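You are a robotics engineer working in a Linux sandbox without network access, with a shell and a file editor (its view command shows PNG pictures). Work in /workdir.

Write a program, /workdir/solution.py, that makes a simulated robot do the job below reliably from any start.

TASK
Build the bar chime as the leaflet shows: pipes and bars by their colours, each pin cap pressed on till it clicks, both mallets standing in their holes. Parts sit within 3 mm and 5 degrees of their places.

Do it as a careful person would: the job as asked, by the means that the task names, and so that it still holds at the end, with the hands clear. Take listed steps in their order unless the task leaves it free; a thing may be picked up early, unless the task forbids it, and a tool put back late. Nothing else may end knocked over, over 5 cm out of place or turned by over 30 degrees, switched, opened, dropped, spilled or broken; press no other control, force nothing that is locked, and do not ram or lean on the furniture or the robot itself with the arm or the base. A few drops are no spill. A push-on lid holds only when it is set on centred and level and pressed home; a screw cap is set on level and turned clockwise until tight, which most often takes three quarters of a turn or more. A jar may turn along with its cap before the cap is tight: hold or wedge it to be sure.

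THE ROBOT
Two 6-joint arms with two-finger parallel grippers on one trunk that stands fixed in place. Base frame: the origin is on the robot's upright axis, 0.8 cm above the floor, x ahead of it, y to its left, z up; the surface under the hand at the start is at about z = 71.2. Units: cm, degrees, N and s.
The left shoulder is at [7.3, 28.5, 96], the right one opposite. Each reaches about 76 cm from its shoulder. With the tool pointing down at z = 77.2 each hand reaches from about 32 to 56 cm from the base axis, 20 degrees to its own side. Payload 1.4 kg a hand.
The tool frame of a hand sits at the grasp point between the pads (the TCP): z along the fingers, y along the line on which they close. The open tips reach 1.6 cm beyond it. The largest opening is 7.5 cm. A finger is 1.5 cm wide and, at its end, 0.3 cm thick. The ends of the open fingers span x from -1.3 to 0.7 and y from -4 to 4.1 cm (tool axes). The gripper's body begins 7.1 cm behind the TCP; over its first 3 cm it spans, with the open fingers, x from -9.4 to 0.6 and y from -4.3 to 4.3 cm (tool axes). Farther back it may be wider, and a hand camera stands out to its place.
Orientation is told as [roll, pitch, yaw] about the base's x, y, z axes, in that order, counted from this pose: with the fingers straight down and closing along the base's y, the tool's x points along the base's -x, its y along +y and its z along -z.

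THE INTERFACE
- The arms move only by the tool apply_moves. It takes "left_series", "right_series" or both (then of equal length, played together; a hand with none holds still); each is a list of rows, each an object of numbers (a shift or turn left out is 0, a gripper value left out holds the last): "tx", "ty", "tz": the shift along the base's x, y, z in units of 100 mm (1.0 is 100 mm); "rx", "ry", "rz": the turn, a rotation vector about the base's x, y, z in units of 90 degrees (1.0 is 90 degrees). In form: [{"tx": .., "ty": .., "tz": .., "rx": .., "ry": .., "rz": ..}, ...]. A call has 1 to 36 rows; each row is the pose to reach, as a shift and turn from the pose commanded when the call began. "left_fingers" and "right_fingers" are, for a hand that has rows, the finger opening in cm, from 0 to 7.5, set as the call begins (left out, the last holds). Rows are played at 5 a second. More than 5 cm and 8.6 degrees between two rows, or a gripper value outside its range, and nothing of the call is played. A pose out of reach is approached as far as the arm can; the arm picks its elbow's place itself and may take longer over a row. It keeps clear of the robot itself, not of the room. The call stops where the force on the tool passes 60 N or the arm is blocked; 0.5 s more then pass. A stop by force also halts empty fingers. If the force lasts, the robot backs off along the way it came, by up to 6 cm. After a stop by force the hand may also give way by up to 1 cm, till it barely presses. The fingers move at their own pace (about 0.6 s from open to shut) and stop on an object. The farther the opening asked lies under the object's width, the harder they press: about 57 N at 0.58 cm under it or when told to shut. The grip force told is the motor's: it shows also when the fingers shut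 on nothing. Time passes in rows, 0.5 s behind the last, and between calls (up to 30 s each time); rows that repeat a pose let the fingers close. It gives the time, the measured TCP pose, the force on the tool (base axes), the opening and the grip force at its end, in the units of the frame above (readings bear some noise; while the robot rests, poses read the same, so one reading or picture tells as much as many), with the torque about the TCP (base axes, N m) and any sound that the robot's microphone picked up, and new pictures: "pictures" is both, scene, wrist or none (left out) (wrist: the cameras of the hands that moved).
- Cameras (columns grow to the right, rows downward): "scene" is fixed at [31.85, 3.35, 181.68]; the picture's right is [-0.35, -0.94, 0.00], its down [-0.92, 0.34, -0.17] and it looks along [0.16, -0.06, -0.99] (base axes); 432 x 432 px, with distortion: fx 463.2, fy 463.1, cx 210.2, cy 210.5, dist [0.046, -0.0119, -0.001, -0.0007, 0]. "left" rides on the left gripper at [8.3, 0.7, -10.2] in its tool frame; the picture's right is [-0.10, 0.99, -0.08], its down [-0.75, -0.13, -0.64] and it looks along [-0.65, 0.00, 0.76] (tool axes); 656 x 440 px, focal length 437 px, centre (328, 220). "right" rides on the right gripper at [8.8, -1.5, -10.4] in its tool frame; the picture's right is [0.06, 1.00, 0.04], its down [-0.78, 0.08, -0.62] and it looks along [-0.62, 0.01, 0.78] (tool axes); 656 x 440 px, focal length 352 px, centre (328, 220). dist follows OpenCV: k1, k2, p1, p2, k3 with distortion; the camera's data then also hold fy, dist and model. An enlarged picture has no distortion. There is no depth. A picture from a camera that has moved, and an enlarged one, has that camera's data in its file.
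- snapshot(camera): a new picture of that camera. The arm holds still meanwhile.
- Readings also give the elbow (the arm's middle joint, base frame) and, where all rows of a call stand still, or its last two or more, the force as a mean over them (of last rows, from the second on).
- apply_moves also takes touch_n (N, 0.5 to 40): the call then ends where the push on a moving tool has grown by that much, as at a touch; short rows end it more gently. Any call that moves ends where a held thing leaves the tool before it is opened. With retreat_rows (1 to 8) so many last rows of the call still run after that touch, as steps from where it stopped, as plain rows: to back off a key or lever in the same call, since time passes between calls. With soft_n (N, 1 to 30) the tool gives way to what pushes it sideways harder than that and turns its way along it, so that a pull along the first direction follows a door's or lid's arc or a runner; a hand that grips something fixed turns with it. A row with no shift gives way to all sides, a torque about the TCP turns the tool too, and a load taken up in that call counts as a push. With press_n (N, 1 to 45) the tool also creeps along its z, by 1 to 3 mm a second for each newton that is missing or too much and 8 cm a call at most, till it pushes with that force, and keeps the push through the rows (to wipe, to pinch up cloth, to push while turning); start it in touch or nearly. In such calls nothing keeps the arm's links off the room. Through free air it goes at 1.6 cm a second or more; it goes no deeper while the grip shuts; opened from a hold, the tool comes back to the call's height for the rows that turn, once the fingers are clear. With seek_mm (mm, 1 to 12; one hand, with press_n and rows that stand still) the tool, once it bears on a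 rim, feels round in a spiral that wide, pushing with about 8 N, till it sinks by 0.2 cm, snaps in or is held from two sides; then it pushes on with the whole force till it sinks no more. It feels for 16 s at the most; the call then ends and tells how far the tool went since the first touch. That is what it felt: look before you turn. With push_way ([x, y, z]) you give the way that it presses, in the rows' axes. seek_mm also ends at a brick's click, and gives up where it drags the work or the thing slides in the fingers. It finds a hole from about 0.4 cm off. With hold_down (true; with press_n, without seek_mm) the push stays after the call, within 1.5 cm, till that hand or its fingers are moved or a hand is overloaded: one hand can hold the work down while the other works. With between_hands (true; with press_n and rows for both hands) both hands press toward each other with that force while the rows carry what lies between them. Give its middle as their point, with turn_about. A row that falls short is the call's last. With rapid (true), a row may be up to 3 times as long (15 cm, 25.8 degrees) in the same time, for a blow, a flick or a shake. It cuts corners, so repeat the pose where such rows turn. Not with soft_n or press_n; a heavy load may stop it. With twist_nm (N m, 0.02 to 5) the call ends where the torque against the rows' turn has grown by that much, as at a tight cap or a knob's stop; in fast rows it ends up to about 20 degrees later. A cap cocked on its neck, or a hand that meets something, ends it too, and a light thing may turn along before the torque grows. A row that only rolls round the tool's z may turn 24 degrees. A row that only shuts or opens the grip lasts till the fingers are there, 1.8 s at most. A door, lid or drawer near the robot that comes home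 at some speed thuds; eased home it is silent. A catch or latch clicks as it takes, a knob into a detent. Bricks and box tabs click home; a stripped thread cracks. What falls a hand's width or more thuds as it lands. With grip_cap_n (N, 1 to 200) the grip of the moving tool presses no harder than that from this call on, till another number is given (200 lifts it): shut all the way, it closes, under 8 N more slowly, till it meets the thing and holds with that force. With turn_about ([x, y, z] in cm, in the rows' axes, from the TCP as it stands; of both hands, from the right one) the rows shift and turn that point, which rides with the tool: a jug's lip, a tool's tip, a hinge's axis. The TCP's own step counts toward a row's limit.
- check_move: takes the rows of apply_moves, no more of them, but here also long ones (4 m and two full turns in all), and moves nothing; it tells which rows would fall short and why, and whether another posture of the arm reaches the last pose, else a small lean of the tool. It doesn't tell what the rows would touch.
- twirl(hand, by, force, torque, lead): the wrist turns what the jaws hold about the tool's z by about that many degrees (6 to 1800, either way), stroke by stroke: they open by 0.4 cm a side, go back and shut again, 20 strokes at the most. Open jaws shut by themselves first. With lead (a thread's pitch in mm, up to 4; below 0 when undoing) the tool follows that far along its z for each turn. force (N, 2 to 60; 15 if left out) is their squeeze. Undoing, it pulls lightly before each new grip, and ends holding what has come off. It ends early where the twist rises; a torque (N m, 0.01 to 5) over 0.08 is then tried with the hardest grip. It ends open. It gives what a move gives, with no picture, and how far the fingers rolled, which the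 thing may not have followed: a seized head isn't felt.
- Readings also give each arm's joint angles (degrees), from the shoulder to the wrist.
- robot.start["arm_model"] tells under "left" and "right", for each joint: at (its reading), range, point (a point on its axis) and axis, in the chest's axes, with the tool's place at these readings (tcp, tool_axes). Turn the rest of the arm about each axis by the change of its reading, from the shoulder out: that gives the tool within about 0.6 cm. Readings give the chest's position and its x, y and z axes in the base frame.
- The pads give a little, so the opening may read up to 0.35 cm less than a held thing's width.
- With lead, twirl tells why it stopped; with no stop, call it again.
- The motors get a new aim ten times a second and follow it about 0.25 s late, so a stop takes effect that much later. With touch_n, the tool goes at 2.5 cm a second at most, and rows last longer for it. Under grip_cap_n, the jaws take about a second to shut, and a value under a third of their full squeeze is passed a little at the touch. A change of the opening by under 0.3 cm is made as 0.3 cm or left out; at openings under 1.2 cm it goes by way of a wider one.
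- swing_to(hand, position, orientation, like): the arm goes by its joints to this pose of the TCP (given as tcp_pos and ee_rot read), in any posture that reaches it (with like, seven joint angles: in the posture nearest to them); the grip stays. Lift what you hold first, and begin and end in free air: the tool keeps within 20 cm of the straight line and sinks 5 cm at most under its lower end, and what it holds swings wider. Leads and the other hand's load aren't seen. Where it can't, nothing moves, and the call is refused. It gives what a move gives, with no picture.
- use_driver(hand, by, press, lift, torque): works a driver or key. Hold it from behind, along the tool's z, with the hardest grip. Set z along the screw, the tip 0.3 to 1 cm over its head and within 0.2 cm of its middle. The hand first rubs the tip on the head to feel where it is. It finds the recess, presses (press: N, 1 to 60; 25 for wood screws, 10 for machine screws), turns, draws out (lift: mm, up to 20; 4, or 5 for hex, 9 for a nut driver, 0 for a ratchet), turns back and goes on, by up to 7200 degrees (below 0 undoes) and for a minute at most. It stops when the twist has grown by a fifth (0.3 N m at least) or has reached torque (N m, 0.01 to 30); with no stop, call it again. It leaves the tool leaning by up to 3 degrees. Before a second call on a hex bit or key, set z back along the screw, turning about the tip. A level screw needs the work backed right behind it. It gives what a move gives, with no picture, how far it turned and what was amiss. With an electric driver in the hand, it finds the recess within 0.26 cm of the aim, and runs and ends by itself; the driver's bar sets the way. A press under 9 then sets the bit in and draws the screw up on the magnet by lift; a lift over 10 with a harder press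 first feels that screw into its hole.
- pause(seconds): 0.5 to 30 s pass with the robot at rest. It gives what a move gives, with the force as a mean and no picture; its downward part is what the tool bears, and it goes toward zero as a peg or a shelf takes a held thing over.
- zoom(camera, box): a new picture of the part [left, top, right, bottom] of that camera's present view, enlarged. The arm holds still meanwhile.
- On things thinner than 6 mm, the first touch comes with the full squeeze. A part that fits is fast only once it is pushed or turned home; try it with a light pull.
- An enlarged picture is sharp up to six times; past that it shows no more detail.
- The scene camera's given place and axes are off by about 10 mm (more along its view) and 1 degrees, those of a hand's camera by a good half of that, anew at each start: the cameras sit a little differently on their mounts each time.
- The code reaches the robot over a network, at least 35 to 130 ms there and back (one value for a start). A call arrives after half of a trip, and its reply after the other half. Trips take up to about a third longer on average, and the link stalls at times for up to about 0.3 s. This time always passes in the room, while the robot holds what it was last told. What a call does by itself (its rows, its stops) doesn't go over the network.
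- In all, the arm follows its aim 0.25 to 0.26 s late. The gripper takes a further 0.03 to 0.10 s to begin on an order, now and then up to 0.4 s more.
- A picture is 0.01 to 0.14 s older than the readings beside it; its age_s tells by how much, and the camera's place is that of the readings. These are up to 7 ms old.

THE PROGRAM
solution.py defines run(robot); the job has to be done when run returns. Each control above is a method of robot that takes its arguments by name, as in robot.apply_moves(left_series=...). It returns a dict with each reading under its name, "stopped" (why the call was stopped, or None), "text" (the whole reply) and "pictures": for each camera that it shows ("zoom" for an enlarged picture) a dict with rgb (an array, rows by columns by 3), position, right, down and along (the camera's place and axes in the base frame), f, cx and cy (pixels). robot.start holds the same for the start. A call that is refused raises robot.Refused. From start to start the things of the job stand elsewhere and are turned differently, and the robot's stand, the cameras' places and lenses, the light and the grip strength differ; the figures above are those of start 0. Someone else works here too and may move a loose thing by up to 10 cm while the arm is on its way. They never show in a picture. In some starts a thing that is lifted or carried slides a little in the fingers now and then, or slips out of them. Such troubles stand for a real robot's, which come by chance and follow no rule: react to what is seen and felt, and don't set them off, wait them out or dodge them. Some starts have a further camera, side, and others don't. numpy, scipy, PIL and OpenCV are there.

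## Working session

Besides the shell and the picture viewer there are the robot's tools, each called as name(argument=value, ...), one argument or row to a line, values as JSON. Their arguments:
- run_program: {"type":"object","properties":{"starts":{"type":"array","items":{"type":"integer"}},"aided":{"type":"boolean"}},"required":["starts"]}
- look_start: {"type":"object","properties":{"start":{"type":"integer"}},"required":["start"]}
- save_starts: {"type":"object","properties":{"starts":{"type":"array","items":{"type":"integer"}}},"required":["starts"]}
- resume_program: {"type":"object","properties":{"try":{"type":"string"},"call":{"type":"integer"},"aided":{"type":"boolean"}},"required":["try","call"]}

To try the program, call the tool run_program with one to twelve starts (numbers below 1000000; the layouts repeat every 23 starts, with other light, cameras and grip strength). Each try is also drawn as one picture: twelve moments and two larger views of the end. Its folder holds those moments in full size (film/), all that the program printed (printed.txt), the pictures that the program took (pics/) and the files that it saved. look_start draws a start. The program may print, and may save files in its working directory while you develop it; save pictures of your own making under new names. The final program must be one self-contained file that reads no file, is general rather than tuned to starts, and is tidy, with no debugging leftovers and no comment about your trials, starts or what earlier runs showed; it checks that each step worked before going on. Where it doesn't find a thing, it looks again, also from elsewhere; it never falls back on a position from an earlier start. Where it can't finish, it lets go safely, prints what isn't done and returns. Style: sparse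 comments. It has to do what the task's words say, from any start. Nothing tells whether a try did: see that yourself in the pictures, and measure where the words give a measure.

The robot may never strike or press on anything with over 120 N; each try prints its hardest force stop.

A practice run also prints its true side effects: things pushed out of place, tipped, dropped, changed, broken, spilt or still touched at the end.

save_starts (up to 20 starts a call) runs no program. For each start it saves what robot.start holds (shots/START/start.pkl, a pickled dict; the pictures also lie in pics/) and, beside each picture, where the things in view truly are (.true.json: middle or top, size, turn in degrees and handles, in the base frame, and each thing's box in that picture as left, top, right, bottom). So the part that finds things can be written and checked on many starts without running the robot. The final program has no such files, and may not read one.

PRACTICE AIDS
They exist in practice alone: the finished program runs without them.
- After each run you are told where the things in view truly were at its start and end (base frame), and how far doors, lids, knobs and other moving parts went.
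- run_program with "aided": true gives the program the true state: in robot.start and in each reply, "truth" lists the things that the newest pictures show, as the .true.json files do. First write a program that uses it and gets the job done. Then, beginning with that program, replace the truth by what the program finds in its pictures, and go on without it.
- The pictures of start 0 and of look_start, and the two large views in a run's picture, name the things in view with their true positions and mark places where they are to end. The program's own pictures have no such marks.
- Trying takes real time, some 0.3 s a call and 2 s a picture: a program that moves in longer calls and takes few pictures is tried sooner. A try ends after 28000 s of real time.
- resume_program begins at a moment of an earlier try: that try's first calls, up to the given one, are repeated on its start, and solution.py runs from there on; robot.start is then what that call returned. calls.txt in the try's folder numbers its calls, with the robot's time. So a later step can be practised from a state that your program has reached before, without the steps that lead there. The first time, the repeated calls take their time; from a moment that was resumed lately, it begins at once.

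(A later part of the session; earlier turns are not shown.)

```bash
cd /workdir && cat src/1_vis.py
```

```text
import functools
import itertools
from collections import namedtuple

import cv2
import numpy as np
from scipy.linalg import block_diag
from scipy.optimize import least_squares
from scipy.sparse.csgraph import dijkstra
from scipy.spatial import ConvexHull
from scipy.spatial.distance import cdist
from scipy.spatial.transform import Rotation

UP = np.array([0.0, 0.0, 1.0])
BACKDROP = (170, 170, 175)
DIM = 12.0


# ---------------------------------------------------------------- geometry

def unit(v):
    v = np.asarray(v, float)
    return v / np.maximum(np.linalg.norm(v, axis=-1, keepdims=True), 1e-12)


def pose(p=(0, 0, 0), R=None):
    T = np.eye(4)
    T[:3, 3] = p
    if R is not None:
        T[:3, :3] = R
    return T


def turn(rotvec_deg):
    return Rotation.from_rotvec(np.array(rotvec_deg, float), degrees=True).as_matrix()


def rotvec(R):
    return Rotation.from_matrix(np.array(R[:3, :3])).as_rotvec(degrees=True)


def inv(T):
    return pose(-T[:3, :3].T @ T[:3, 3], T[:3, :3].T)


def carry(T, points):
    return np.asarray(points, float) @ T[:3, :3].T + T[:3, 3]


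def nudged(T, step):
    """T shifted by step[:3] (cm) and turned about its own origin by step[3:] (degrees)."""
    return pose(T[:3, 3] + step[:3], turn(step[3:]) @ T[:3, :3])


def offset(A, B):
    """The step that nudges B onto A."""
    return np.r_[A[:3, 3] - B[:3, 3], rotvec(A[:3, :3] @ B[:3, :3].T)]


def raised(T, height):
    lifted = T.copy()
    lifted[..., 2, 3] += height
    return lifted


def swing(a, b):
    """The smallest turn (a rotation vector in degrees) from direction a to direction b."""
    axis = np.cross(a, b)
    return unit(axis + [1e-9, 0, 0]) * np.degrees(np.arctan2(np.linalg.norm(axis), np.dot(a, b)))


def spun(T, angle):
    return T @ pose(R=turn((0, 0, angle)))


# ---------------------------------------------------------------- pictures

class View:
    """A picture with its camera; T is the camera's pose (right, down, along)."""

    def __init__(self, picture):
        self.rgb = np.asarray(picture["rgb"], np.float32)
        u, _, v = np.linalg.svd(np.array([picture[k] for k in ("right", "down", "along")], float).T)
        self.told = pose(picture["position"], u @ v)
        self.T = self.told
        self.f = float(picture["f"])
        self.centre = np.array([picture["cx"], picture["cy"]], float) - 0.5
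        self.size = np.array(self.rgb.shape[1::-1])
        self.tint = 0j
        if picture.get("dist") is not None:
            lens = np.array([[self.f, 0, self.centre[0]], [0, self.f, self.centre[1]], [0, 0, 1]])
            raw = lens.copy()
            raw[1, 1] = picture.get("fy", self.f)
            self.rgb = cv2.undistort(self.rgb, raw, np.array(picture["dist"], float), None, lens)

    def project(self, points):
        q = (np.asarray(points, float) - self.T[:3, 3]) @ self.T[:3, :3]
        return q[..., :2] / np.maximum(q[..., 2:], 1e-3) * self.f + self.centre

    def rays(self, pixels):
        x = (np.asarray(pixels, float) - self.centre) / self.f
        return unit(np.concatenate([x, np.ones_like(x[..., :1])], -1) @ self.T[:3, :3].T)

    def on_level(self, pixels, z):
        d = self.rays(pixels)
        return self.T[:3, 3] + d * (z - self.T[2, 3]) / d[..., 2:]

    def inside(self, pixels, margin=3):
        return ((pixels > margin) & (pixels < self.size - 1 - margin)).all(-1)

    def slope(self, corner, cells, shrink):
        """The direction of the colour change in a shrunk window of the picture (3 along x, 3 along y)."""
        window = cv2.warpAffine(self.rgb, np.c_[np.eye(2), -corner], tuple(cells * shrink),
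                                flags=cv2.INTER_NEAREST, borderMode=cv2.BORDER_REPLICATE)
        small = np.log(cv2.GaussianBlur(cv2.resize(window, tuple(cells), interpolation=cv2.INTER_AREA), (0, 0), 0.8) + DIM)
        g = np.concatenate([cv2.Sobel(small, -1, 1, 0), cv2.Sobel(small, -1, 0, 1)], 2) / 8
        return g / (np.linalg.norm(g, axis=2, keepdims=True) + 0.04)

    def scale(self, point):
        """Pixels per cm at this point."""
        return self.f / max((point - self.T[:3, 3]) @ self.T[:3, 2], 1.0)

    def sample(self, pixels):
        grid = np.asarray(pixels, np.float32)
        flat = grid.reshape(len(grid), -1, 2)
        out = cv2.remap(self.rgb, flat[..., 0], flat[..., 1], cv2.INTER_LINEAR, borderMode=cv2.BORDER_REPLICATE)
        return out.reshape(grid.shape[:-1] + (3,))

    def sharpen(self, tiles):
        """Enlarges the picture and lays enlarged tiles into it, matched to its colours."""
        gain = tiles[0].f / self.f
        coarse = cv2.resize(self.rgb, None, fx=gain, fy=gain, interpolation=cv2.INTER_LINEAR)
        self.rgb, self.f, self.centre = coarse.copy(), tiles[0].f, (self.centre + 0.5) * gain - 0.5
        self.size = np.array(coarse.shape[1::-1])
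        for tile in tiles:
            k = self.f / tile.f
            laid = cv2.warpAffine(np.dstack([tile.rgb, np.ones_like(tile.rgb[..., 0])]),
                                  np.c_[k * np.eye(2), self.centre - k * tile.centre], tuple(self.size))
            covered = laid[..., 3] > 0.99
            fine = laid[covered, :3]
            self.rgb[covered] = fine * (np.median(coarse[covered], 0) + 1) / (np.median(fine, 0) + 1)


def chroma(rgb):
    """Colour without brightness, as a complex number whose angle is the hue."""
    return np.log(np.asarray(rgb, np.float32) + DIM) @ (np.exp(2j * np.pi * np.arange(3) / 3) / 1.225)


# ---------------------------------------------------------------- shapes

class Solid:
    """A convex shape in its body's axes, held as planes for ray casting."""

    rounding = 0.0

    def __init__(self, corners, colour, drawn=True):
        self.corners = np.asarray(corners, float)
        self.colour = np.array(colour, float)
        self.drawn = drawn
        self.planes = np.unique(ConvexHull(self.corners).equations.round(6), axis=0)
        self.middle = (self.corners.min(0) + self.corners.max(0)) / 2
        self.half = self.corners.max(0) - self.middle
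        self.radius = np.linalg.norm(self.corners - self.middle, axis=1).max()

    def faces(self, eye, points):
        """Which points of its surface are not hidden by the shape itself."""
        front = self.planes[self.planes[:, :3] @ eye + self.planes[:, 3] > 0]
        return (points @ front[:, :3].T + front[:, 3] > -0.04).any(1)

    def hit(self, eye, rays):
        """Distance along each ray (inf where it misses) and the normal there."""
        slope = rays @ self.planes[:, :3].T
        slope[np.abs(slope) < 1e-9] = 1e-9
        t = -(self.planes[:, :3] @ eye + self.planes[:, 3]) / slope
        entry = np.where(slope < 0, t, -np.inf)
        near, far = entry.max(1), np.where(slope > 0, t, np.inf).min(1)
        return np.where((near < far) & (near > 0), near, np.inf), self.planes[entry.argmax(1), :3]


def line_samples(a, b, step):
    n = int(np.clip(np.linalg.norm(b - a) / step, 1, 40))
    return a + np.outer((np.arange(n) + 0.5) / n, b - a), np.tile(unit(b - a), (n, 1))


def ring_samples(centre, u, v, step):
    n = int(np.clip(2 * np.pi * np.linalg.norm(u) / step, 10, 60))
    a = np.arange(n)[:, None] * 2 * np.pi / n
    return centre + np.cos(a) * u + np.sin(a) * v, unit(np.cos(a) * v - np.sin(a) * u)


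class Block(Solid):
    """A six-sided shape, its corners ordered by x, then y, then z."""

    def outline(self, eye, step):
        return [line_samples(self.corners[i], self.corners[i | bit], step)
                for i in range(8) for bit in (1, 2, 4) if not i & bit]


class Box(Block):
    def __init__(self, x, y, length, width, bottom, top, colour, drawn=True):
        super().__init__([(x + i * length / 2, y + j * width / 2, z)
                          for i in (-1, 1) for j in (-1, 1) for z in (bottom, top)], colour, drawn)


class Round(Solid):
    """An upright cylinder or cone stump; a very flat one stands for a hole or a mark."""

    def __init__(self, x, y, radius, bottom, top, colour, top_radius=None, drawn=True):
        self.ends = [(np.array([x, y, bottom]), radius), (np.array([x, y, top]), top_radius or radius)]
        self.rounding = radius
        a = np.arange(24) * np.pi / 12
        ring = np.c_[np.cos(a), np.sin(a), 0 * a]
        super().__init__(np.vstack([c + r * ring for c, r in self.ends]), colour, drawn)

    def outline(self, eye, step):
        (low, r0), (high, r1) = self.ends
        rings = [ring_samples(c, np.array([r, 0, 0]), np.array([0, r, 0]), step) for c, r in self.ends]
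        if high[2] - low[2] < 0.04:
            return rings[1:]
        e = eye - low
        ratio = (r0 + (r1 - r0) * e[2] / (high[2] - low[2])) / max(np.hypot(e[0], e[1]), 1e-6)
        if abs(ratio) < 1:
            for side in (-1, 1):
                a = np.arctan2(e[1], e[0]) + side * np.arccos(ratio)
                out = np.array([np.cos(a), np.sin(a), 0])
                rings.append(line_samples(low + r0 * out, high + r1 * out, step))
        return rings


class Ball:
    drawn = True

    def __init__(self, z, radius, colour):
        self.middle, self.radius, self.colour = np.array([0, 0, z]), radius, np.array(colour, float)
        self.half, self.rounding = np.full(3, radius), radius

    def faces(self, eye, points):
        return np.ones(len(points), bool)

    def hit(self, eye, rays):
        along = rays @ (self.middle - eye)
        gap = along ** 2 - np.sum((self.middle - eye) ** 2) + self.radius ** 2
        t = along - np.sqrt(np.maximum(gap, 0))
        return np.where((gap > 0) & (t > 0), t, np.inf), unit(eye + t[:, None] * rays - self.middle)

    def outline(self, eye, step):
        d = eye - self.middle
        k = min(self.radius ** 2 / (d @ d), 0.99)
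        u = unit(np.cross(d, [0.3, 0.9, 0.1])) * self.radius * np.sqrt(1 - k)
        return [ring_samples(self.middle + k * d, u, np.cross(unit(d), u), step)]


class Body:
    def __init__(self, solids, T=None):
        self.solids, self.T = solids, T
        self.low = np.min([s.middle - s.half for s in solids], axis=0)
        self.high = np.max([s.middle + s.half for s in solids], axis=0)

    def gaps(self, centres, radii, most):
        """How far each of these spheres stays from the body, counted up to most."""
        local = carry(inv(self.T), centres.reshape(-1, 3))
        radii = np.broadcast_to(radii, centres.shape[:-1]).ravel()
        gaps, near = np.full(len(local), float(most)), np.arange(len(local))
        for k in (2, 1, 0):
            along = local[near, k]
            near = near[np.maximum(self.low[k] - along, along - self.high[k]) < radii[near] + most]
        local, radii = local[near], radii[near]
        for solid in self.solids if len(near) else ():
            if solid.half[2] > 0.02:
                x, y, z = (np.abs(local - solid.middle) - solid.half).T
                level = beyond(x + solid.rounding, y + solid.rounding) - solid.rounding
                gaps[near] = np.minimum(gaps[near], beyond(level, z) - radii)
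        return gaps.reshape(centres.shape[:-1])


def beyond(a, b):
    """The signed distance from a corner, given the distances from its two sides."""
    return np.where((a > 0) & (b > 0), np.sqrt(a * a + b * b), np.maximum(a, b))


def cast(view, pixels, bodies):
    """What each pixel shows: distance, id of the solid and its rough colour."""
    rays = view.rays(pixels)
    depth, owner = np.full(len(rays), np.inf), np.zeros(len(rays), np.int64)
    colour = np.tile(np.array(BACKDROP, float), (len(rays), 1))
    for body in bodies:
        eye, local = carry(inv(body.T), view.T[:3, 3]), rays @ body.T[:3, :3]
        for solid in body.solids:
            d = solid.middle - eye
            near = np.flatnonzero(d @ d - (local @ d) ** 2 < solid.radius ** 2)
            if len(near):
                t, normal = solid.hit(eye, local[near])
                first = t < depth[near]
                k = near[first]
                depth[k], owner[k] = t[first], id(solid)
                colour[k] = np.outer(0.55 + 0.45 * np.maximum(normal[first] @ body.T[2, :3], 0), solid.colour)
    return depth, owner, colour


class Edges:
    """The visible edge points of one body in one view, with the colour step expected across each."""

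    def __init__(self, view, body, others, spacing=5.0, limit=900):
        self.view, self.body = view, body
        eye = carry(inv(body.T), view.T[:3, 3])
        points, tangents, owner = [], [], []
        for solid in body.solids:
            if solid.drawn:
                p, t = map(np.vstack, zip(*solid.outline(eye, spacing * np.linalg.norm(solid.middle - eye) / view.f)))
                front = solid.faces(eye, p)
                points.append(p[front])
                tangents.append(t[front])
                owner.append(np.full(front.sum(), id(solid)))
        self.points, self.tangents, self.owner = np.vstack(points), np.vstack(tangents), np.concatenate(owner)
        self.keep(view.inside(self.pixels()))
        pixels, normals = self.pixels(), self.normals()
        bodies = [body] + [b for b in others if b is not body]
        n = len(pixels)
        depth, owner, colour = cast(view, np.vstack([pixels - 1.6 * normals, pixels + 1.6 * normals]), bodies)
        depth, owner, colour = depth.reshape(2, n), owner.reshape(2, n), colour.reshape(2, n, 3)
        distance = np.linalg.norm(self.points - eye, axis=1)
        slack = 0.05 + 7 * distance / view.f
        step = np.log(colour[1] + DIM) - np.log(colour[0] + DIM)
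        own = owner == self.owner
        chosen = np.flatnonzero(own.any(0) & (own | (depth > distance - slack)).all(0)
                                & (np.linalg.norm(step, axis=1) > 0.1))
        chosen = chosen[np.linspace(0, len(chosen) - 1, min(limit, len(chosen))).astype(int)]
        self.keep(chosen)
        self.step = unit(step[chosen])

    def keep(self, which):
        self.points, self.tangents, self.owner = self.points[which], self.tangents[which], self.owner[which]

    def pixels(self):
        return self.view.project(carry(self.body.T, self.points))

    def normals(self):
        ahead = self.view.project(carry(self.body.T, self.points + 0.01 * self.tangents)) - self.pixels()
        return unit(ahead[:, ::-1] * [1, -1])

    def match(self, reach):
        """Looks along each normal for the edge; sets normal, found (pixels) and weight (0 where none)."""
        pixels, self.normal = self.pixels(), self.normals()
        self.found, self.weight = pixels, np.zeros(len(pixels))
        if not len(pixels):
            return
        k = np.arange(-int(reach) - 3, int(reach) + 4)
        grid = pixels[:, None] + k[:, None] * self.normal[:, None]
        side = (self.normal[:, ::-1] * [1, -1])[:, None]
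        profile = sum(self.view.sample(grid + s * side) for s in (-2, -1, 0, 1, 2)) / 5
        slope = (profile[:, 3:-1] - profile[:, 1:-3]) + 0.5 * (profile[:, 4:] - profile[:, :-4])
        step = np.log(profile[:, 4:] + DIM) - np.log(profile[:, :-4] + DIM)
        size, contrast = np.linalg.norm(slope, axis=2), np.linalg.norm(step, axis=2)
        agree = np.einsum("nkc,nc->nk", unit(step), self.step)
        score = (contrast / (contrast + 0.15) * np.clip((agree + 0.1) / 0.8, 0, 1) * (contrast > 0.07))[:, 1:-1]
        a, b, c = size[:, :-2], size[:, 1:-1], size[:, 2:]
        score = score * ((b >= a) & (b > c))
        best = (score * np.exp(-0.7 * (k[3:-3] / reach) ** 2)).argmax(1)
        row = np.arange(len(best))
        a, b, c = a[row, best], b[row, best], c[row, best]
        shift = k[3:-3][best] + np.clip(0.5 * (c - a) / np.maximum(2 * b - a - c, 1e-6), -0.5, 0.5)
        self.found, self.weight = pixels + shift[:, None] * self.normal, score[row, best]

    def errors(self):
        return np.sum((self.pixels() - self.found) * self.normal, axis=1)

    def support(self, within=1.5):
        return float(np.mean((self.weight > 0.25) & (np.abs(self.errors()) < within))) if len(self.points) else 0.0

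    def gradients(self):
        """The points in the base frame, and how each one's error changes as it moves."""
        points, view = carry(self.body.T, self.points), self.view
        q = (points - view.T[:3, 3]) @ view.T[:3, :3]
        g = np.c_[self.normal, -np.sum(self.normal * q[:, :2], axis=1) / q[:, 2]] * view.f / q[:, 2:]
        return points, g @ view.T[:3, :3].T

    def best_shift(self, reach, shrink):
        """The picture shift (pixels) at which the edges agree best with the picture, and how well."""
        n = int(np.ceil(reach / shrink))
        pixels, normals = self.pixels(), self.normals()
        shown = self.view.inside(pixels, 0)
        if not shown.any():
            return np.zeros(2), 0.0
        wanted = np.c_[normals[:, :1] * self.step, normals[:, 1:] * self.step].astype(np.float32)[shown]
        corner = np.floor(pixels[shown].min(0)) - (n + 2) * shrink
        cells = ((pixels[shown] - corner + 0.5) // shrink).astype(int)
        slope = self.view.slope(corner, cells.max(0) + n + 3, shrink)
        score = np.zeros((2 * n + 1, 2 * n + 1), np.float32)
        for (x, y), w in zip(cells, wanted):
            score += np.maximum(slope[y - n:y + n + 1, x - n:x + n + 1] @ w, 0) ** 2
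        y, x = np.unravel_index(score.argmax(), score.shape) if score.any() else (n, n)
        return shrink * np.array([x - n, y - n], float), float(score.max()) / len(pixels)


def support(edge_sets):
    """The share of the expected edge points that the pictures bear out, and their number."""
    count = sum(len(e.points) for e in edge_sets)
    return sum(e.support() * len(e.points) for e in edge_sets) / max(count, 1), count


class Unknown:
    """A pose to be fitted, shared by some bodies or views; spread is its covariance beforehand."""

    def __init__(self, things, spread):
        self.things, self.prior, self.firmness = things, things[0].T, np.linalg.inv(spread)

    @property
    def T(self):
        return self.things[0].T

    def put(self, T):
        for thing in self.things:
            thing.T = T

    def effect(self, edges, points, slopes):
        sign = (edges.body in self.things) - (edges.view in self.things)
        return sign * np.c_[slopes, np.radians(np.cross(points - self.T[:3, 3], slopes))]


def refine(unknowns, make_edges, reaches):
    """Moves bodies and views till the edges fit; gives the last edges and the covariance."""
    firmness = block_diag(*[u.firmness for u in unknowns])
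    for reach in reaches:
        edge_sets = make_edges()
        for edges in edge_sets:
            edges.match(reach)
        for _ in range(3):
            H, g = firmness, firmness @ np.concatenate([offset(u.T, u.prior) for u in unknowns])
            for edges in edge_sets:
                points, slopes = edges.gradients()
                J, e = np.hstack([u.effect(edges, points, slopes) for u in unknowns]), edges.errors()
                w = edges.weight / (1 + (e / (0.4 + reach / 4)) ** 2) / (0.5 + reach / 4) ** 2
                H, g = H + J.T @ (J * w[:, None]), g + J.T @ (w * e)
            for u, step in zip(unknowns, np.linalg.solve(H, -g).reshape(-1, 6)):
                u.put(nudged(u.T, step))
    return edge_sets, np.linalg.inv(H)


def loose(shift, angle):
    """A pose covariance from standard deviations in cm and degrees."""
    return np.diag(np.r_[np.ones(3) * shift, np.ones(3) * angle] ** 2)


def aim_roughly(view, body, others, reach, turns=(0,), zooms=(0,)):
    """Turns the view's camera so that the body falls about where the picture shows it."""
    edges, start = Edges(view, body, others, limit=300), view.T
    if len(edges.points) < 20:
        return
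    distance = np.linalg.norm(carry(body.T, edges.points).mean(0) - start[:3, 3])
    tries = []
    for angle in turns:
        for zoom in zooms:
            view.T = nudged(start, np.r_[start[:3, 2] * zoom * distance, start[:3, 2] * angle])
            shift, score = edges.best_shift(reach, 3)
            middle = edges.pixels().mean(0)
            tries.append((score, nudged(view.T, np.r_[0, 0, 0, swing(view.rays(middle + shift), view.rays(middle))])))
    view.T = max(tries, key=lambda t: t[0])[1]
```

```bash
cd /workdir && cat src/2_kit.py src/3_arm.py
```

```text
# ---------------------------------------------------------------- the kit (cm, at scale 1)

COLOURS = ("red", "orange", "yellow", "green", "blue", "purple")
PAINT = ((200, 52, 42), (235, 120, 45), (230, 200, 55), (60, 150, 70), (55, 80, 180), (130, 60, 175))
VIVID = (0.45, 0.55, 0.45, 0.3, 0.22, 0.2)
WOOD, BROWN, STEEL, FELT = (225, 180, 135), (165, 85, 65), (150, 150, 155), (105, 130, 110)
WHITE, SHADE, BLACK = (235, 230, 230), (45, 40, 35), (30, 30, 30)

FRAME_SIZE = (12.96, 29.32, 7.79)
WALL, PITCH, PAD_TOP, NEAR_PIN, FAR_PIN = 2.283, 4.1, 1.476, 1.83, 1.24
PIN_X = (5.259, 4.968, 4.680, 4.316, 4.054, 3.736)
MALLET_HOLE = (4.935, 13.535)
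MAT, RAIL, STAND = 1.33, 0.89, 2.87
STANDS = ((-0.96, -23.84), (-0.96, -32.41))
PIPE_HEIGHTS = (7.33, 6.47, 5.71, 4.76, 4.18, 3.43)
BAR_LENGTHS = (19.03, 18.01, 16.95, 15.61, 14.67, 13.52)
ROUGH_DECK_Z = 80.6
CELL = 0.125


def frame_solids(s):
    """The frame about the middle of its deck: x towards the mallet holes, y towards red."""
    width, length, height = np.array(FRAME_SIZE) * s
    solids = [Box(0, 0, width, length - 2 * WALL * s, -0.74 * s, 0, WOOD)]
    for side in (1, -1):
        solids.append(Box(0, side * (length - WALL * s) / 2, width, WALL * s, -height, 0, BROWN))
        solids.append(Round(MALLET_HOLE[0] * s, side * MALLET_HOLE[1] * s, 0.435 * s, -0.01, 0.005, SHADE))
    for i, paint in enumerate(PAINT):
        y, top = (2.5 - i) * PITCH * s, PAD_TOP * s
        solids.append(Round(0, y, 1.2 * s, -0.01, 0.005, SHADE))
        for x, pin in ((-PIN_X[i] * s, NEAR_PIN * s), (PIN_X[i] * s, FAR_PIN * s)):
            solids += [Box(x, y, 1.1 * s, 2.44 * s, 0, 1.319 * s, BROWN),
                       Box(x, y, 1.1 * s, 2.44 * s, 1.319 * s, top, paint),
                       Round(x, y, 0.227 * s, top, top + pin - 0.12 * s, STEEL)]
    return solids


def board_solids(s):
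    """The mat that holds the frame, with its cleats, rails and stands, in the frame's axes."""
    z = -FRAME_SIZE[2] * s
    strips = [(x, 28.44, 0.9, 20.96, RAIL) for x in (-8.57, -18.11)]
    for side in (1, -1):
        strips += [(-16.68, side * 4.77, 9.08, 0.9, RAIL), (side * 7.01, 0, 0.89, 23.43, 0.71),
                   (0, side * 15.23, 8.98, 0.89, 0.71)]
    return ([Box(-7.81 * s, 0, 30.87 * s, 81.99 * s, z - MAT * s, z, FELT)]
            + [Box(x * s, y * s, a * s, b * s, z, z + h * s, WOOD) for x, y, a, b, h in strips]
            + [Round(x * s, y * s, 1.29 * s, z, z + STAND * s, WOOD) for x, y in STANDS])


def room_solids(s):
    """The table, and the space kept free for the leaflet, in the frame's axes."""
    z = -(FRAME_SIZE[2] + MAT) * s
    return [Box(0, 0, 200, 300, z - 20, z, BACKDROP, False), Box(35, 0, 30, 70, z, z + 45, WHITE, False)]


def find_frame(view):
    """The frame's rough pose: a drawing of it from above is matched against the flattened picture."""
    cell = 0.3
    xs, ys = np.meshgrid(np.arange(-24, 25) * cell, np.arange(-51, 52) * cell, indexing="ij")
    above = View(dict(rgb=np.zeros((1, 1, 3)), position=(0, 0, 500), right=(1, 0, 0), down=(0, -1, 0),
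                      along=(0, 0, -1), f=500, cx=0, cy=0))
    drawn = [Body(frame_solids(1) + [Box(0, 0, 40, 40, -9, -8, FELT)], pose())]
    pattern = cast(above, above.project(np.c_[xs.ravel(), ys.ravel(), 0 * xs.ravel()]), drawn)[2]

    def tints(rgb):
        light = np.log(cv2.GaussianBlur(rgb.astype(np.float32), (0, 0), 0.8) + DIM)
        return light - 0.6 * light.mean(2, keepdims=True)

    pattern = tints(pattern.reshape(xs.shape + (3,)))
    steps = np.arange(-190, 191) * cell
    grid = np.stack(np.meshgrid(steps, steps, [0], indexing="ij"), -1)[:, :, 0]
    tries = []
    for yaw in range(-180, 180, 4):
        T = pose((50, 5, ROUGH_DECK_Z), turn((0, 0, yaw)))
        score = cv2.matchTemplate(tints(view.sample(view.project(carry(T, grid)))), pattern, cv2.TM_CCOEFF_NORMED)
        i, j = np.unravel_index(score.argmax(), score.shape)
        tries.append((score[i, j], T @ pose(grid[i + 24, j + 51])))
    return max(tries, key=lambda t: t[0])


def beads(bottom, top, radius):
    """Spheres (x, y, z, radius) along the z axis."""
    return [(0, 0, z, radius) for z in np.linspace(bottom, top, int((top - bottom) / 0.8) + 2)]


class Part(Body):
    """A loose part about the point by which it is gripped; its z is up when it sits in its place.

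    width: between the fingers; length: from the origin down to its lower end; bite: how far beyond the TCP
    the origin is held; seat: its place in the frame's axes; entry: how far it sinks from the first touch to there;
    rests: the ways it can lie, each with the origin's height; spins: the turns about z that change nothing.
    """

    spins = range(0, 360, 15)
    shifts = (0,)
    tilts = (-45, -35, -25, -12, 0, 10, 18, 25, 32, 39, 45, 52, 60, 70, 90, 125, 140)
    colour = None
    reach, fits = 0.9, 4

    def __init__(self, name, solids, spheres):
        super().__init__(solids)
        self.name, self.spheres, self.done = name, np.array(spheres), False
        choices = list(itertools.product(self.tilts, self.shifts, self.bites))
        self.grips = np.array([pose((shift, 0, 0), facing(0, tilt)) @ pose((0, 0, -bite))
                               for tilt, shift, bite in choices])
        self.grip_costs = np.array([min(abs(tilt - 15) / 32, 1.8) ** 2 + abs(shift) / 6 + 8 * (bite - self.bites[0])
                                    for tilt, shift, bite in choices])

    def painted(self, tints):
        """Which of these chroma values are those of this part's paint."""
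        off = np.abs(np.angle(tints[..., None] / chroma(PAINT)))
        return (off.argmin(-1) == self.colour) & (off[..., self.colour] < 0.5) & (abs(tints) > VIVID[self.colour])


def lying(lean, height, step):
    return [(turn((0, 0, yaw)) @ turn((0, lean, 0)), height) for yaw in range(0, 360, step)]


class Pipe(Part):
    bites = (0.8,)

    def __init__(self, i, s):
        half, self.length, self.width = 0.55 * s, (PIPE_HEIGHTS[i] - 0.55) * s, 2.76 * s
        solids = [Round(0, 0, 1.14 * s, -self.length, -half, (95, 100, 95)),
                  Round(0, 0, 1.39 * s, -half, half, PAINT[i])]
        for z in (half, -self.length):
            solids += [Round(0, 0, 1.145 * s, z - 0.005, z + 0.005, WHITE),
                       Round(0, 0, s, z - 0.01, z + 0.01, (80, 80, 85))]
        super().__init__(COLOURS[i] + " pipe", solids, beads(1.1 - self.length, -0.5, 1.4 * s))
        self.colour, self.seat, self.entry = i, pose((0, (2.5 - i) * PITCH * s, half)), self.length - half
        self.rests = [(np.eye(3), self.length), (turn((180, 0, 0)), half)] + lying(90 - 14 / self.entry, 1.42 * s, 15)
        self.set_downs = self.rests[:1] + self.rests[2::4]


class Bar(Part):
    bites = (1.1, 1.35)
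    reach, fits = 4, 2
    spins = (0, 180)
    shifts = (0, -2, 2, -3.5, 3.5)
    tilts = (-25, -12, 0, 10, 18, 25, 32, 39)

    def __init__(self, i, s):
        self.length, self.width, self.span = 0.38 * s, 2.465 * s, BAR_LENGTHS[i] * s
        solids = [Box(0, 0, self.span, self.width, -self.length, self.length, PAINT[i])]
        solids += [Round(x * PIN_X[i] * s, 0, 0.36 * s, self.length - 0.005, self.length + 0.005, SHADE)
                   for x in (1, -1)]
        spheres = [(x * (self.span / 2 - 0.3), y * s, 0, self.length)
                   for x in np.linspace(-1, 1, 19) for y in (-0.9, 0, 0.9)]
        super().__init__(COLOURS[i] + " bar", solids, spheres)
        self.colour, self.entry = i, NEAR_PIN * s
        self.seat = pose((0, (2.5 - i) * PITCH * s, PAD_TOP * s + self.length))
        self.rests = lying(0, self.length, 4)[:45]
        self.set_downs = self.rests[::9]


class Cap(Part):
    bites = (1.15, 1.4)
    reach, fits = 0.5, 9

    def __init__(self, s):
        self.length, self.width = 0.9 * s, 1.335 * s
        solids = [Round(0, 0, 0.668 * s, -self.length, 0.21 * s, WHITE),
                  Round(0, 0, 0.668 * s, 0.21 * s, 0.435 * s, WHITE, 0.482 * s),
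                  Round(0, 0, 0.24 * s, -self.length - 0.005, -self.length + 0.005, SHADE)]
        super().__init__("pin cap", solids, [(0, 0, -0.23 * s, 0.7 * s)])
        self.seat, self.entry = None, (NEAR_PIN - 0.76) * s
        self.rests = [(np.eye(3), self.length), (turn((180, 0, 0)), 0.435 * s)] + lying(90, 0.668 * s, 20)
        self.set_downs = self.rests[:1] + self.rests[2::3]


class Mallet(Part):
    bites = (0.5, 0.85)
    tilts = (-25, -12, 0, 10, 20, 30, 40, 50, 60, 70, 80, 90)

    def __init__(self, s):
        self.length, self.width = 16.1 * s, 2.17 * s
        solids = [Round(0, 0, 0.37 * s, -self.length, -1.02 * s, (215, 160, 105)), Ball(0, 1.08 * s, BLACK)]
        super().__init__("mallet", solids, beads(0.4 - self.length, -1, 0.45 * s) + [(0, 0, 0, 1.08 * s)])
        self.seat, self.entry = None, STAND * s
        self.rests = lying(87.5, 1.08 * s, 4)
        self.set_downs = self.rests[::15]

    def leans(self, upright):
        """The ways it may lean in a socket."""
        foot = pose((0, 0, -self.length))
        return [upright @ foot @ pose(R=turn((x, y, 0))) @ inv(foot)
                for x in np.linspace(-3, 3, 5) for y in np.linspace(-3, 3, 5)]


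# ---------------------------------------------------------------- the arms

DOWN = np.diag([-1.0, 1.0, -1.0])
SHOULDER, UPPER_ARM, FOREARM, WRIST, HAND = 2.0, 26.4, (24.5, 6.0), 7.4, (16.63, 4.4)
SHAKE = np.array([0.6, 0.5, -1.0, 1.0, 1.0, 1.0])
SAG = np.array([[0, 0.43, 0, 0, 0, 0], [0, 0.26, 0.45, 0, 0, 0], [0, 0.08, 0.15, 0.6, 0, 0]])
# Sections of a finger: z, its front and back edge (x), its inner and outer face (y).
FINGER = np.array([(1.6, 0.68, -0.53, 0, 0.28), (-1.06, 0.685, -2.69, 0.047, 0.747),
                   (-5, 0.725, -6.56, 0.378, 2.365), (-7.1, 0.7, -9.4, 0.4, 3)])


class Trouble(Exception):
    """A step did not work; the job looks at things again."""


def facing(yaw, tilt):
    """Tool axes with the fingers leaning by tilt from straight down towards the heading yaw."""
    return turn((0, 0, yaw)) @ turn((0, -tilt, 0)) @ DOWN


def hand_solids(width):
    solids = [Box(-4.2, 0, 10.4, 9, -20, -7, BLACK, False)]
    for side in (1, -1):
        for piece in (FINGER[:2], FINGER[1:3]):
            corners = [[(front, inner, z), (front, outer, z), (back, inner, z), (back, inner + 0.3, z)]
                       for z, front, back, inner, outer in piece]
            solids.append(Block((np.stack(corners, 1).reshape(8, 3) + [0, width / 2, 0]) * [1, side, 1], BLACK))
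        solids.append(Box(-4, side * (width / 2 + 1.8), 10, 3.6, -8, -4.8, BLACK, False))
    return solids


def finger_spheres():
    spheres = []
    for z in (1.47, 1.1, 0.65, 0.1, -0.6, -1.4, -2.4, -3.7, -5.6):
        front, back, inner, outer = (np.interp(-z, -FINGER[:, 0], column) for column in FINGER.T[1:])
        r = (outer - inner) / 2
        count = int((front - back - 2 * r) / max(0.45, 2 * r)) + 2
        spheres += [(x, inner + r, z, r) for x in np.linspace(front - r, back + r, count)]
    return np.array(spheres)


FINGER_SPHERES = finger_spheres()
PALM_SPHERES = ([(x, y, -9, 2.7) for x in (-1.2, -4.4, -7.6) for y in (-3, 0, 3)]
                + [(-4.4, 0, -13, 4.5), (-4.4, 0, -17, 4.5)])


def sag(q):
    """Degrees by which the links hang beyond what the motors read."""
    return np.sin(np.radians(np.cumsum(q[..., 1:4], -1))) @ SAG


class Arm:
    """One arm. Poses are true ones, corrected by the joint zeros, unless they are called read."""

    def __init__(self, robot, side):
        self.robot, self.side, self.sign = robot, side, 1 if side == "left" else -1
        model = robot.start["arm_model"][side]
        self.base = np.array([*model["point"][0][:2], model["point"][1][2]]) + robot.start["chest position"]
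        self.limits = np.delete(np.array(model["range"], float), 2, axis=0)
        self.zero = np.zeros(6)
        self.note(robot.start)
        self.aim = self.read
        self.mount = inv(self.read) @ View(robot.start["pictures"][side]).told
        self.load, self.hold = None, None

    def note(self, reply):
        self.reply = reply
        axes = Rotation.from_euler("xyz", reply[self.side + "_ee_rot"], degrees=True).as_matrix() @ DOWN
        self.read = pose(reply[self.side + "_tcp_pos"], axes)
        self.width = reply[self.side + "_width"]

    def forward(self, q):
        """Tool poses for joint angles; any leading shape."""
        q = np.radians(np.asarray(q, float))
        heading, pitch = -self.sign * q[..., 0], q[..., 1] + q[..., 2] - np.pi / 2
        angles = np.stack([heading, pitch + q[..., 3], self.sign * (q[..., 4] - np.pi / 2)], -1).reshape(-1, 3)
        roll = np.c_[-self.sign * q[..., 5].ravel(), np.full(len(angles), np.pi / 2)]
        R = (Rotation.from_euler("ZYZ", angles) * Rotation.from_euler("XY", roll)).as_matrix()
        out = (SHOULDER + UPPER_ARM * np.sin(q[..., 1]) + FOREARM[0] * np.cos(pitch) + FOREARM[1] * np.sin(pitch)
               + WRIST * np.cos(pitch + q[..., 3]))
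        up = (UPPER_ARM * np.cos(q[..., 1]) - FOREARM[0] * np.sin(pitch) + FOREARM[1] * np.cos(pitch)
              - WRIST * np.sin(pitch + q[..., 3]))
        T = np.zeros(q.shape[:-1] + (4, 4))
        T[..., :3, :3], T[..., 3, 3] = R.reshape(q.shape[:-1] + (3, 3)), 1
        T[..., :3, 3] = (self.base + np.stack([out * np.cos(heading), out * np.sin(heading), up], -1)
                         + HAND[0] * T[..., :3, 2] + HAND[1] * T[..., :3, 0])
        return T

    def inverse(self, T):
        """Joint angles for tool poses; beyond the reach, those of the stretched arm."""
        x, z = T[..., :3, 0], T[..., :3, 2]
        w = T[..., :3, 3] - HAND[0] * z - HAND[1] * x - self.base
        ahead = unit(w * [1, 1, 0])
        pitch = np.arctan2(-z[..., 2], np.sum(z * ahead, -1))
        swing = np.arcsin(np.clip(np.sum(z * np.cross(UP, ahead), -1), -1, 1))
        out, up = np.sum(w * ahead, -1) - SHOULDER - WRIST * np.cos(pitch), w[..., 2] + WRIST * np.sin(pitch)
        a, b, d = UPPER_ARM, np.hypot(*FOREARM), np.hypot(out, up)
        lift = np.pi / 2 - np.arctan2(up, out) - np.arccos(np.clip((a * a + d * d - b * b) / (2 * a * d), -1, 1))
        elbow = np.arccos(np.clip((d * d - a * a - b * b) / (2 * a * b), -1, 1)) + np.arctan2(*FOREARM[::-1])
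        under = -(ahead * np.sin(pitch)[..., None] + UP * np.cos(pitch)[..., None])
        roll = np.arctan2(np.sum(np.cross(under, x) * z, -1), np.sum(under * x, -1))
        return np.degrees(np.stack([-self.sign * np.arctan2(w[..., 1], w[..., 0]), lift, elbow,
                                    pitch - lift - elbow + np.pi / 2, np.pi / 2 + self.sign * swing,
                                    -self.sign * roll], -1))

    def joints(self, T):
        q = self.inverse(T) - self.zero
        return q - sag(q)

    def leeway(self, T):
        """Degrees left to the nearest joint stop or to a nearly stretched elbow."""
        q = self.joints(T)
        return np.minimum(np.minimum(q - self.limits[:, 0], self.limits[:, 1] - q).min(-1), (q[..., 2] - 30) / 3)

    def true(self, read):
        q = self.inverse(read)
        return self.forward(q + self.zero + sag(q))

    @property
    def T(self):
        return self.true(self.read)

    def hand(self):
        return Body(hand_solids(self.width), self.T)

    def spheres(self, T, width, loaded=True):
        """Centres and radii of spheres that cover the arm, with its load, at the tool poses T."""
        finger = FINGER_SPHERES + [0, width / 2, 0, 0]
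        local = [finger, finger * [1, -1, 1, 1], PALM_SPHERES,
                 np.linspace((1.5, 0, -10.5, 1.2), (*self.mount[:3, 3], 1.9), 4)]
        if loaded and self.load:
            local.append(np.c_[carry(self.hold, self.load.spheres[:, :3]), self.load.spheres[:, 3]])
        local = np.vstack(local)
        q = np.radians(self.inverse(T))[..., None]
        ahead = np.cos(q[..., 0, :]) * [1, 0, 0] - np.sin(q[..., 0, :]) * [0, self.sign, 0]
        lift, slant = q[..., 1, :], q[..., 1, :] + q[..., 2, :] - np.arctan2(*FOREARM[::-1])
        elbow = self.base + SHOULDER * ahead + UPPER_ARM * (np.sin(lift) * ahead + np.cos(lift) * UP)
        wrist = elbow + np.hypot(*FOREARM) * (np.sin(slant) * ahead + np.cos(slant) * UP)
        centres = [T[..., None, :3, 3] + local[:, :3] @ T[..., :3, :3].swapaxes(-1, -2),
                   np.linspace(elbow, wrist, 6, axis=-2)]
        return np.concatenate(centres, -2), np.r_[local[:, 3], [5.0] * 6]

    def play(self, reads, fingers=None, **options):
        """Plays poses as rows; gives the reason if a call was stopped."""
        if fingers is not None:
            options[self.side + "_fingers"] = float(np.clip(fingers, 0, 7.5))
        for first in range(0, len(reads), 36):
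            batch = reads[first:first + 36]
            rows = [dict(zip(("tx", "ty", "tz", "rx", "ry", "rz"),
                             map(float, offset(T, self.aim) / [10, 10, 10, 90, 90, 90]))) for T in batch]
            self.note(self.robot.apply_moves(**{self.side + "_series": rows}, **options))
            self.aim = batch[-1]
            if self.reply["stopped"] or "out of reach" in self.reply["text"]:
                self.aim = self.read
                return self.reply["stopped"] or "out of reach"
        return None

    def rows(self, q, pace):
        """Read poses along a dense list of joint angles, at most pace (cm) apart, easing in and out."""
        T = self.forward(q)
        turned = Rotation.from_matrix(T[1:, :3, :3] @ T[:-1, :3, :3].transpose(0, 2, 1)).magnitude()
        shifted = np.linalg.norm(np.diff(T[:, :3, 3], axis=0), axis=1)
        along = np.r_[0, np.cumsum(np.maximum(shifted, np.degrees(turned) / 2.1) / pace + 1e-9)]
        n = int(along[-1]) + 3
        speeds = np.minimum(1, np.minimum(np.arange(1, n + 1), np.arange(n, 0, -1)) / 2.5)
        marks = np.cumsum(speeds) / speeds.sum() * along[-1]
        return list(self.forward(np.stack([np.interp(marks, along, column) for column in q.T], -1)))

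    def sweep(self, A, B, pace=3.5):
        """Rows from A to B with all joints turning evenly."""
        return self.rows(np.linspace(self.joints(A), self.joints(B), 30), pace)

    def line(self, A, B, pace=1.0):
        """Rows along the straight line from A to B."""
        return self.rows(self.joints(np.array([nudged(A, k * offset(B, A)) for k in np.linspace(0, 1, 12)])), pace)

    def shaken(self, T, size=1.0):
        """A fading shake about T, which lets the joints come to rest in the middle of their friction."""
        return list(self.forward([self.joints(T) + (-1) ** (k // 2) * (1 - (k // 2) / 6) * size * SHAKE
                                  for k in range(14)]))

    def run(self, rows, fingers=None, **options):
        """Plays rows that nothing should stop."""
        stopped = self.play(rows, fingers, **options)
        if stopped:
            raise Trouble(f"{self.side} arm: {stopped}")

    def fingers(self, width, **options):
        self.run([self.aim] * 3, width, **options)

    def glide(self, T, pace=1.0):
        self.run(self.line(self.true(self.aim), T, pace))
```

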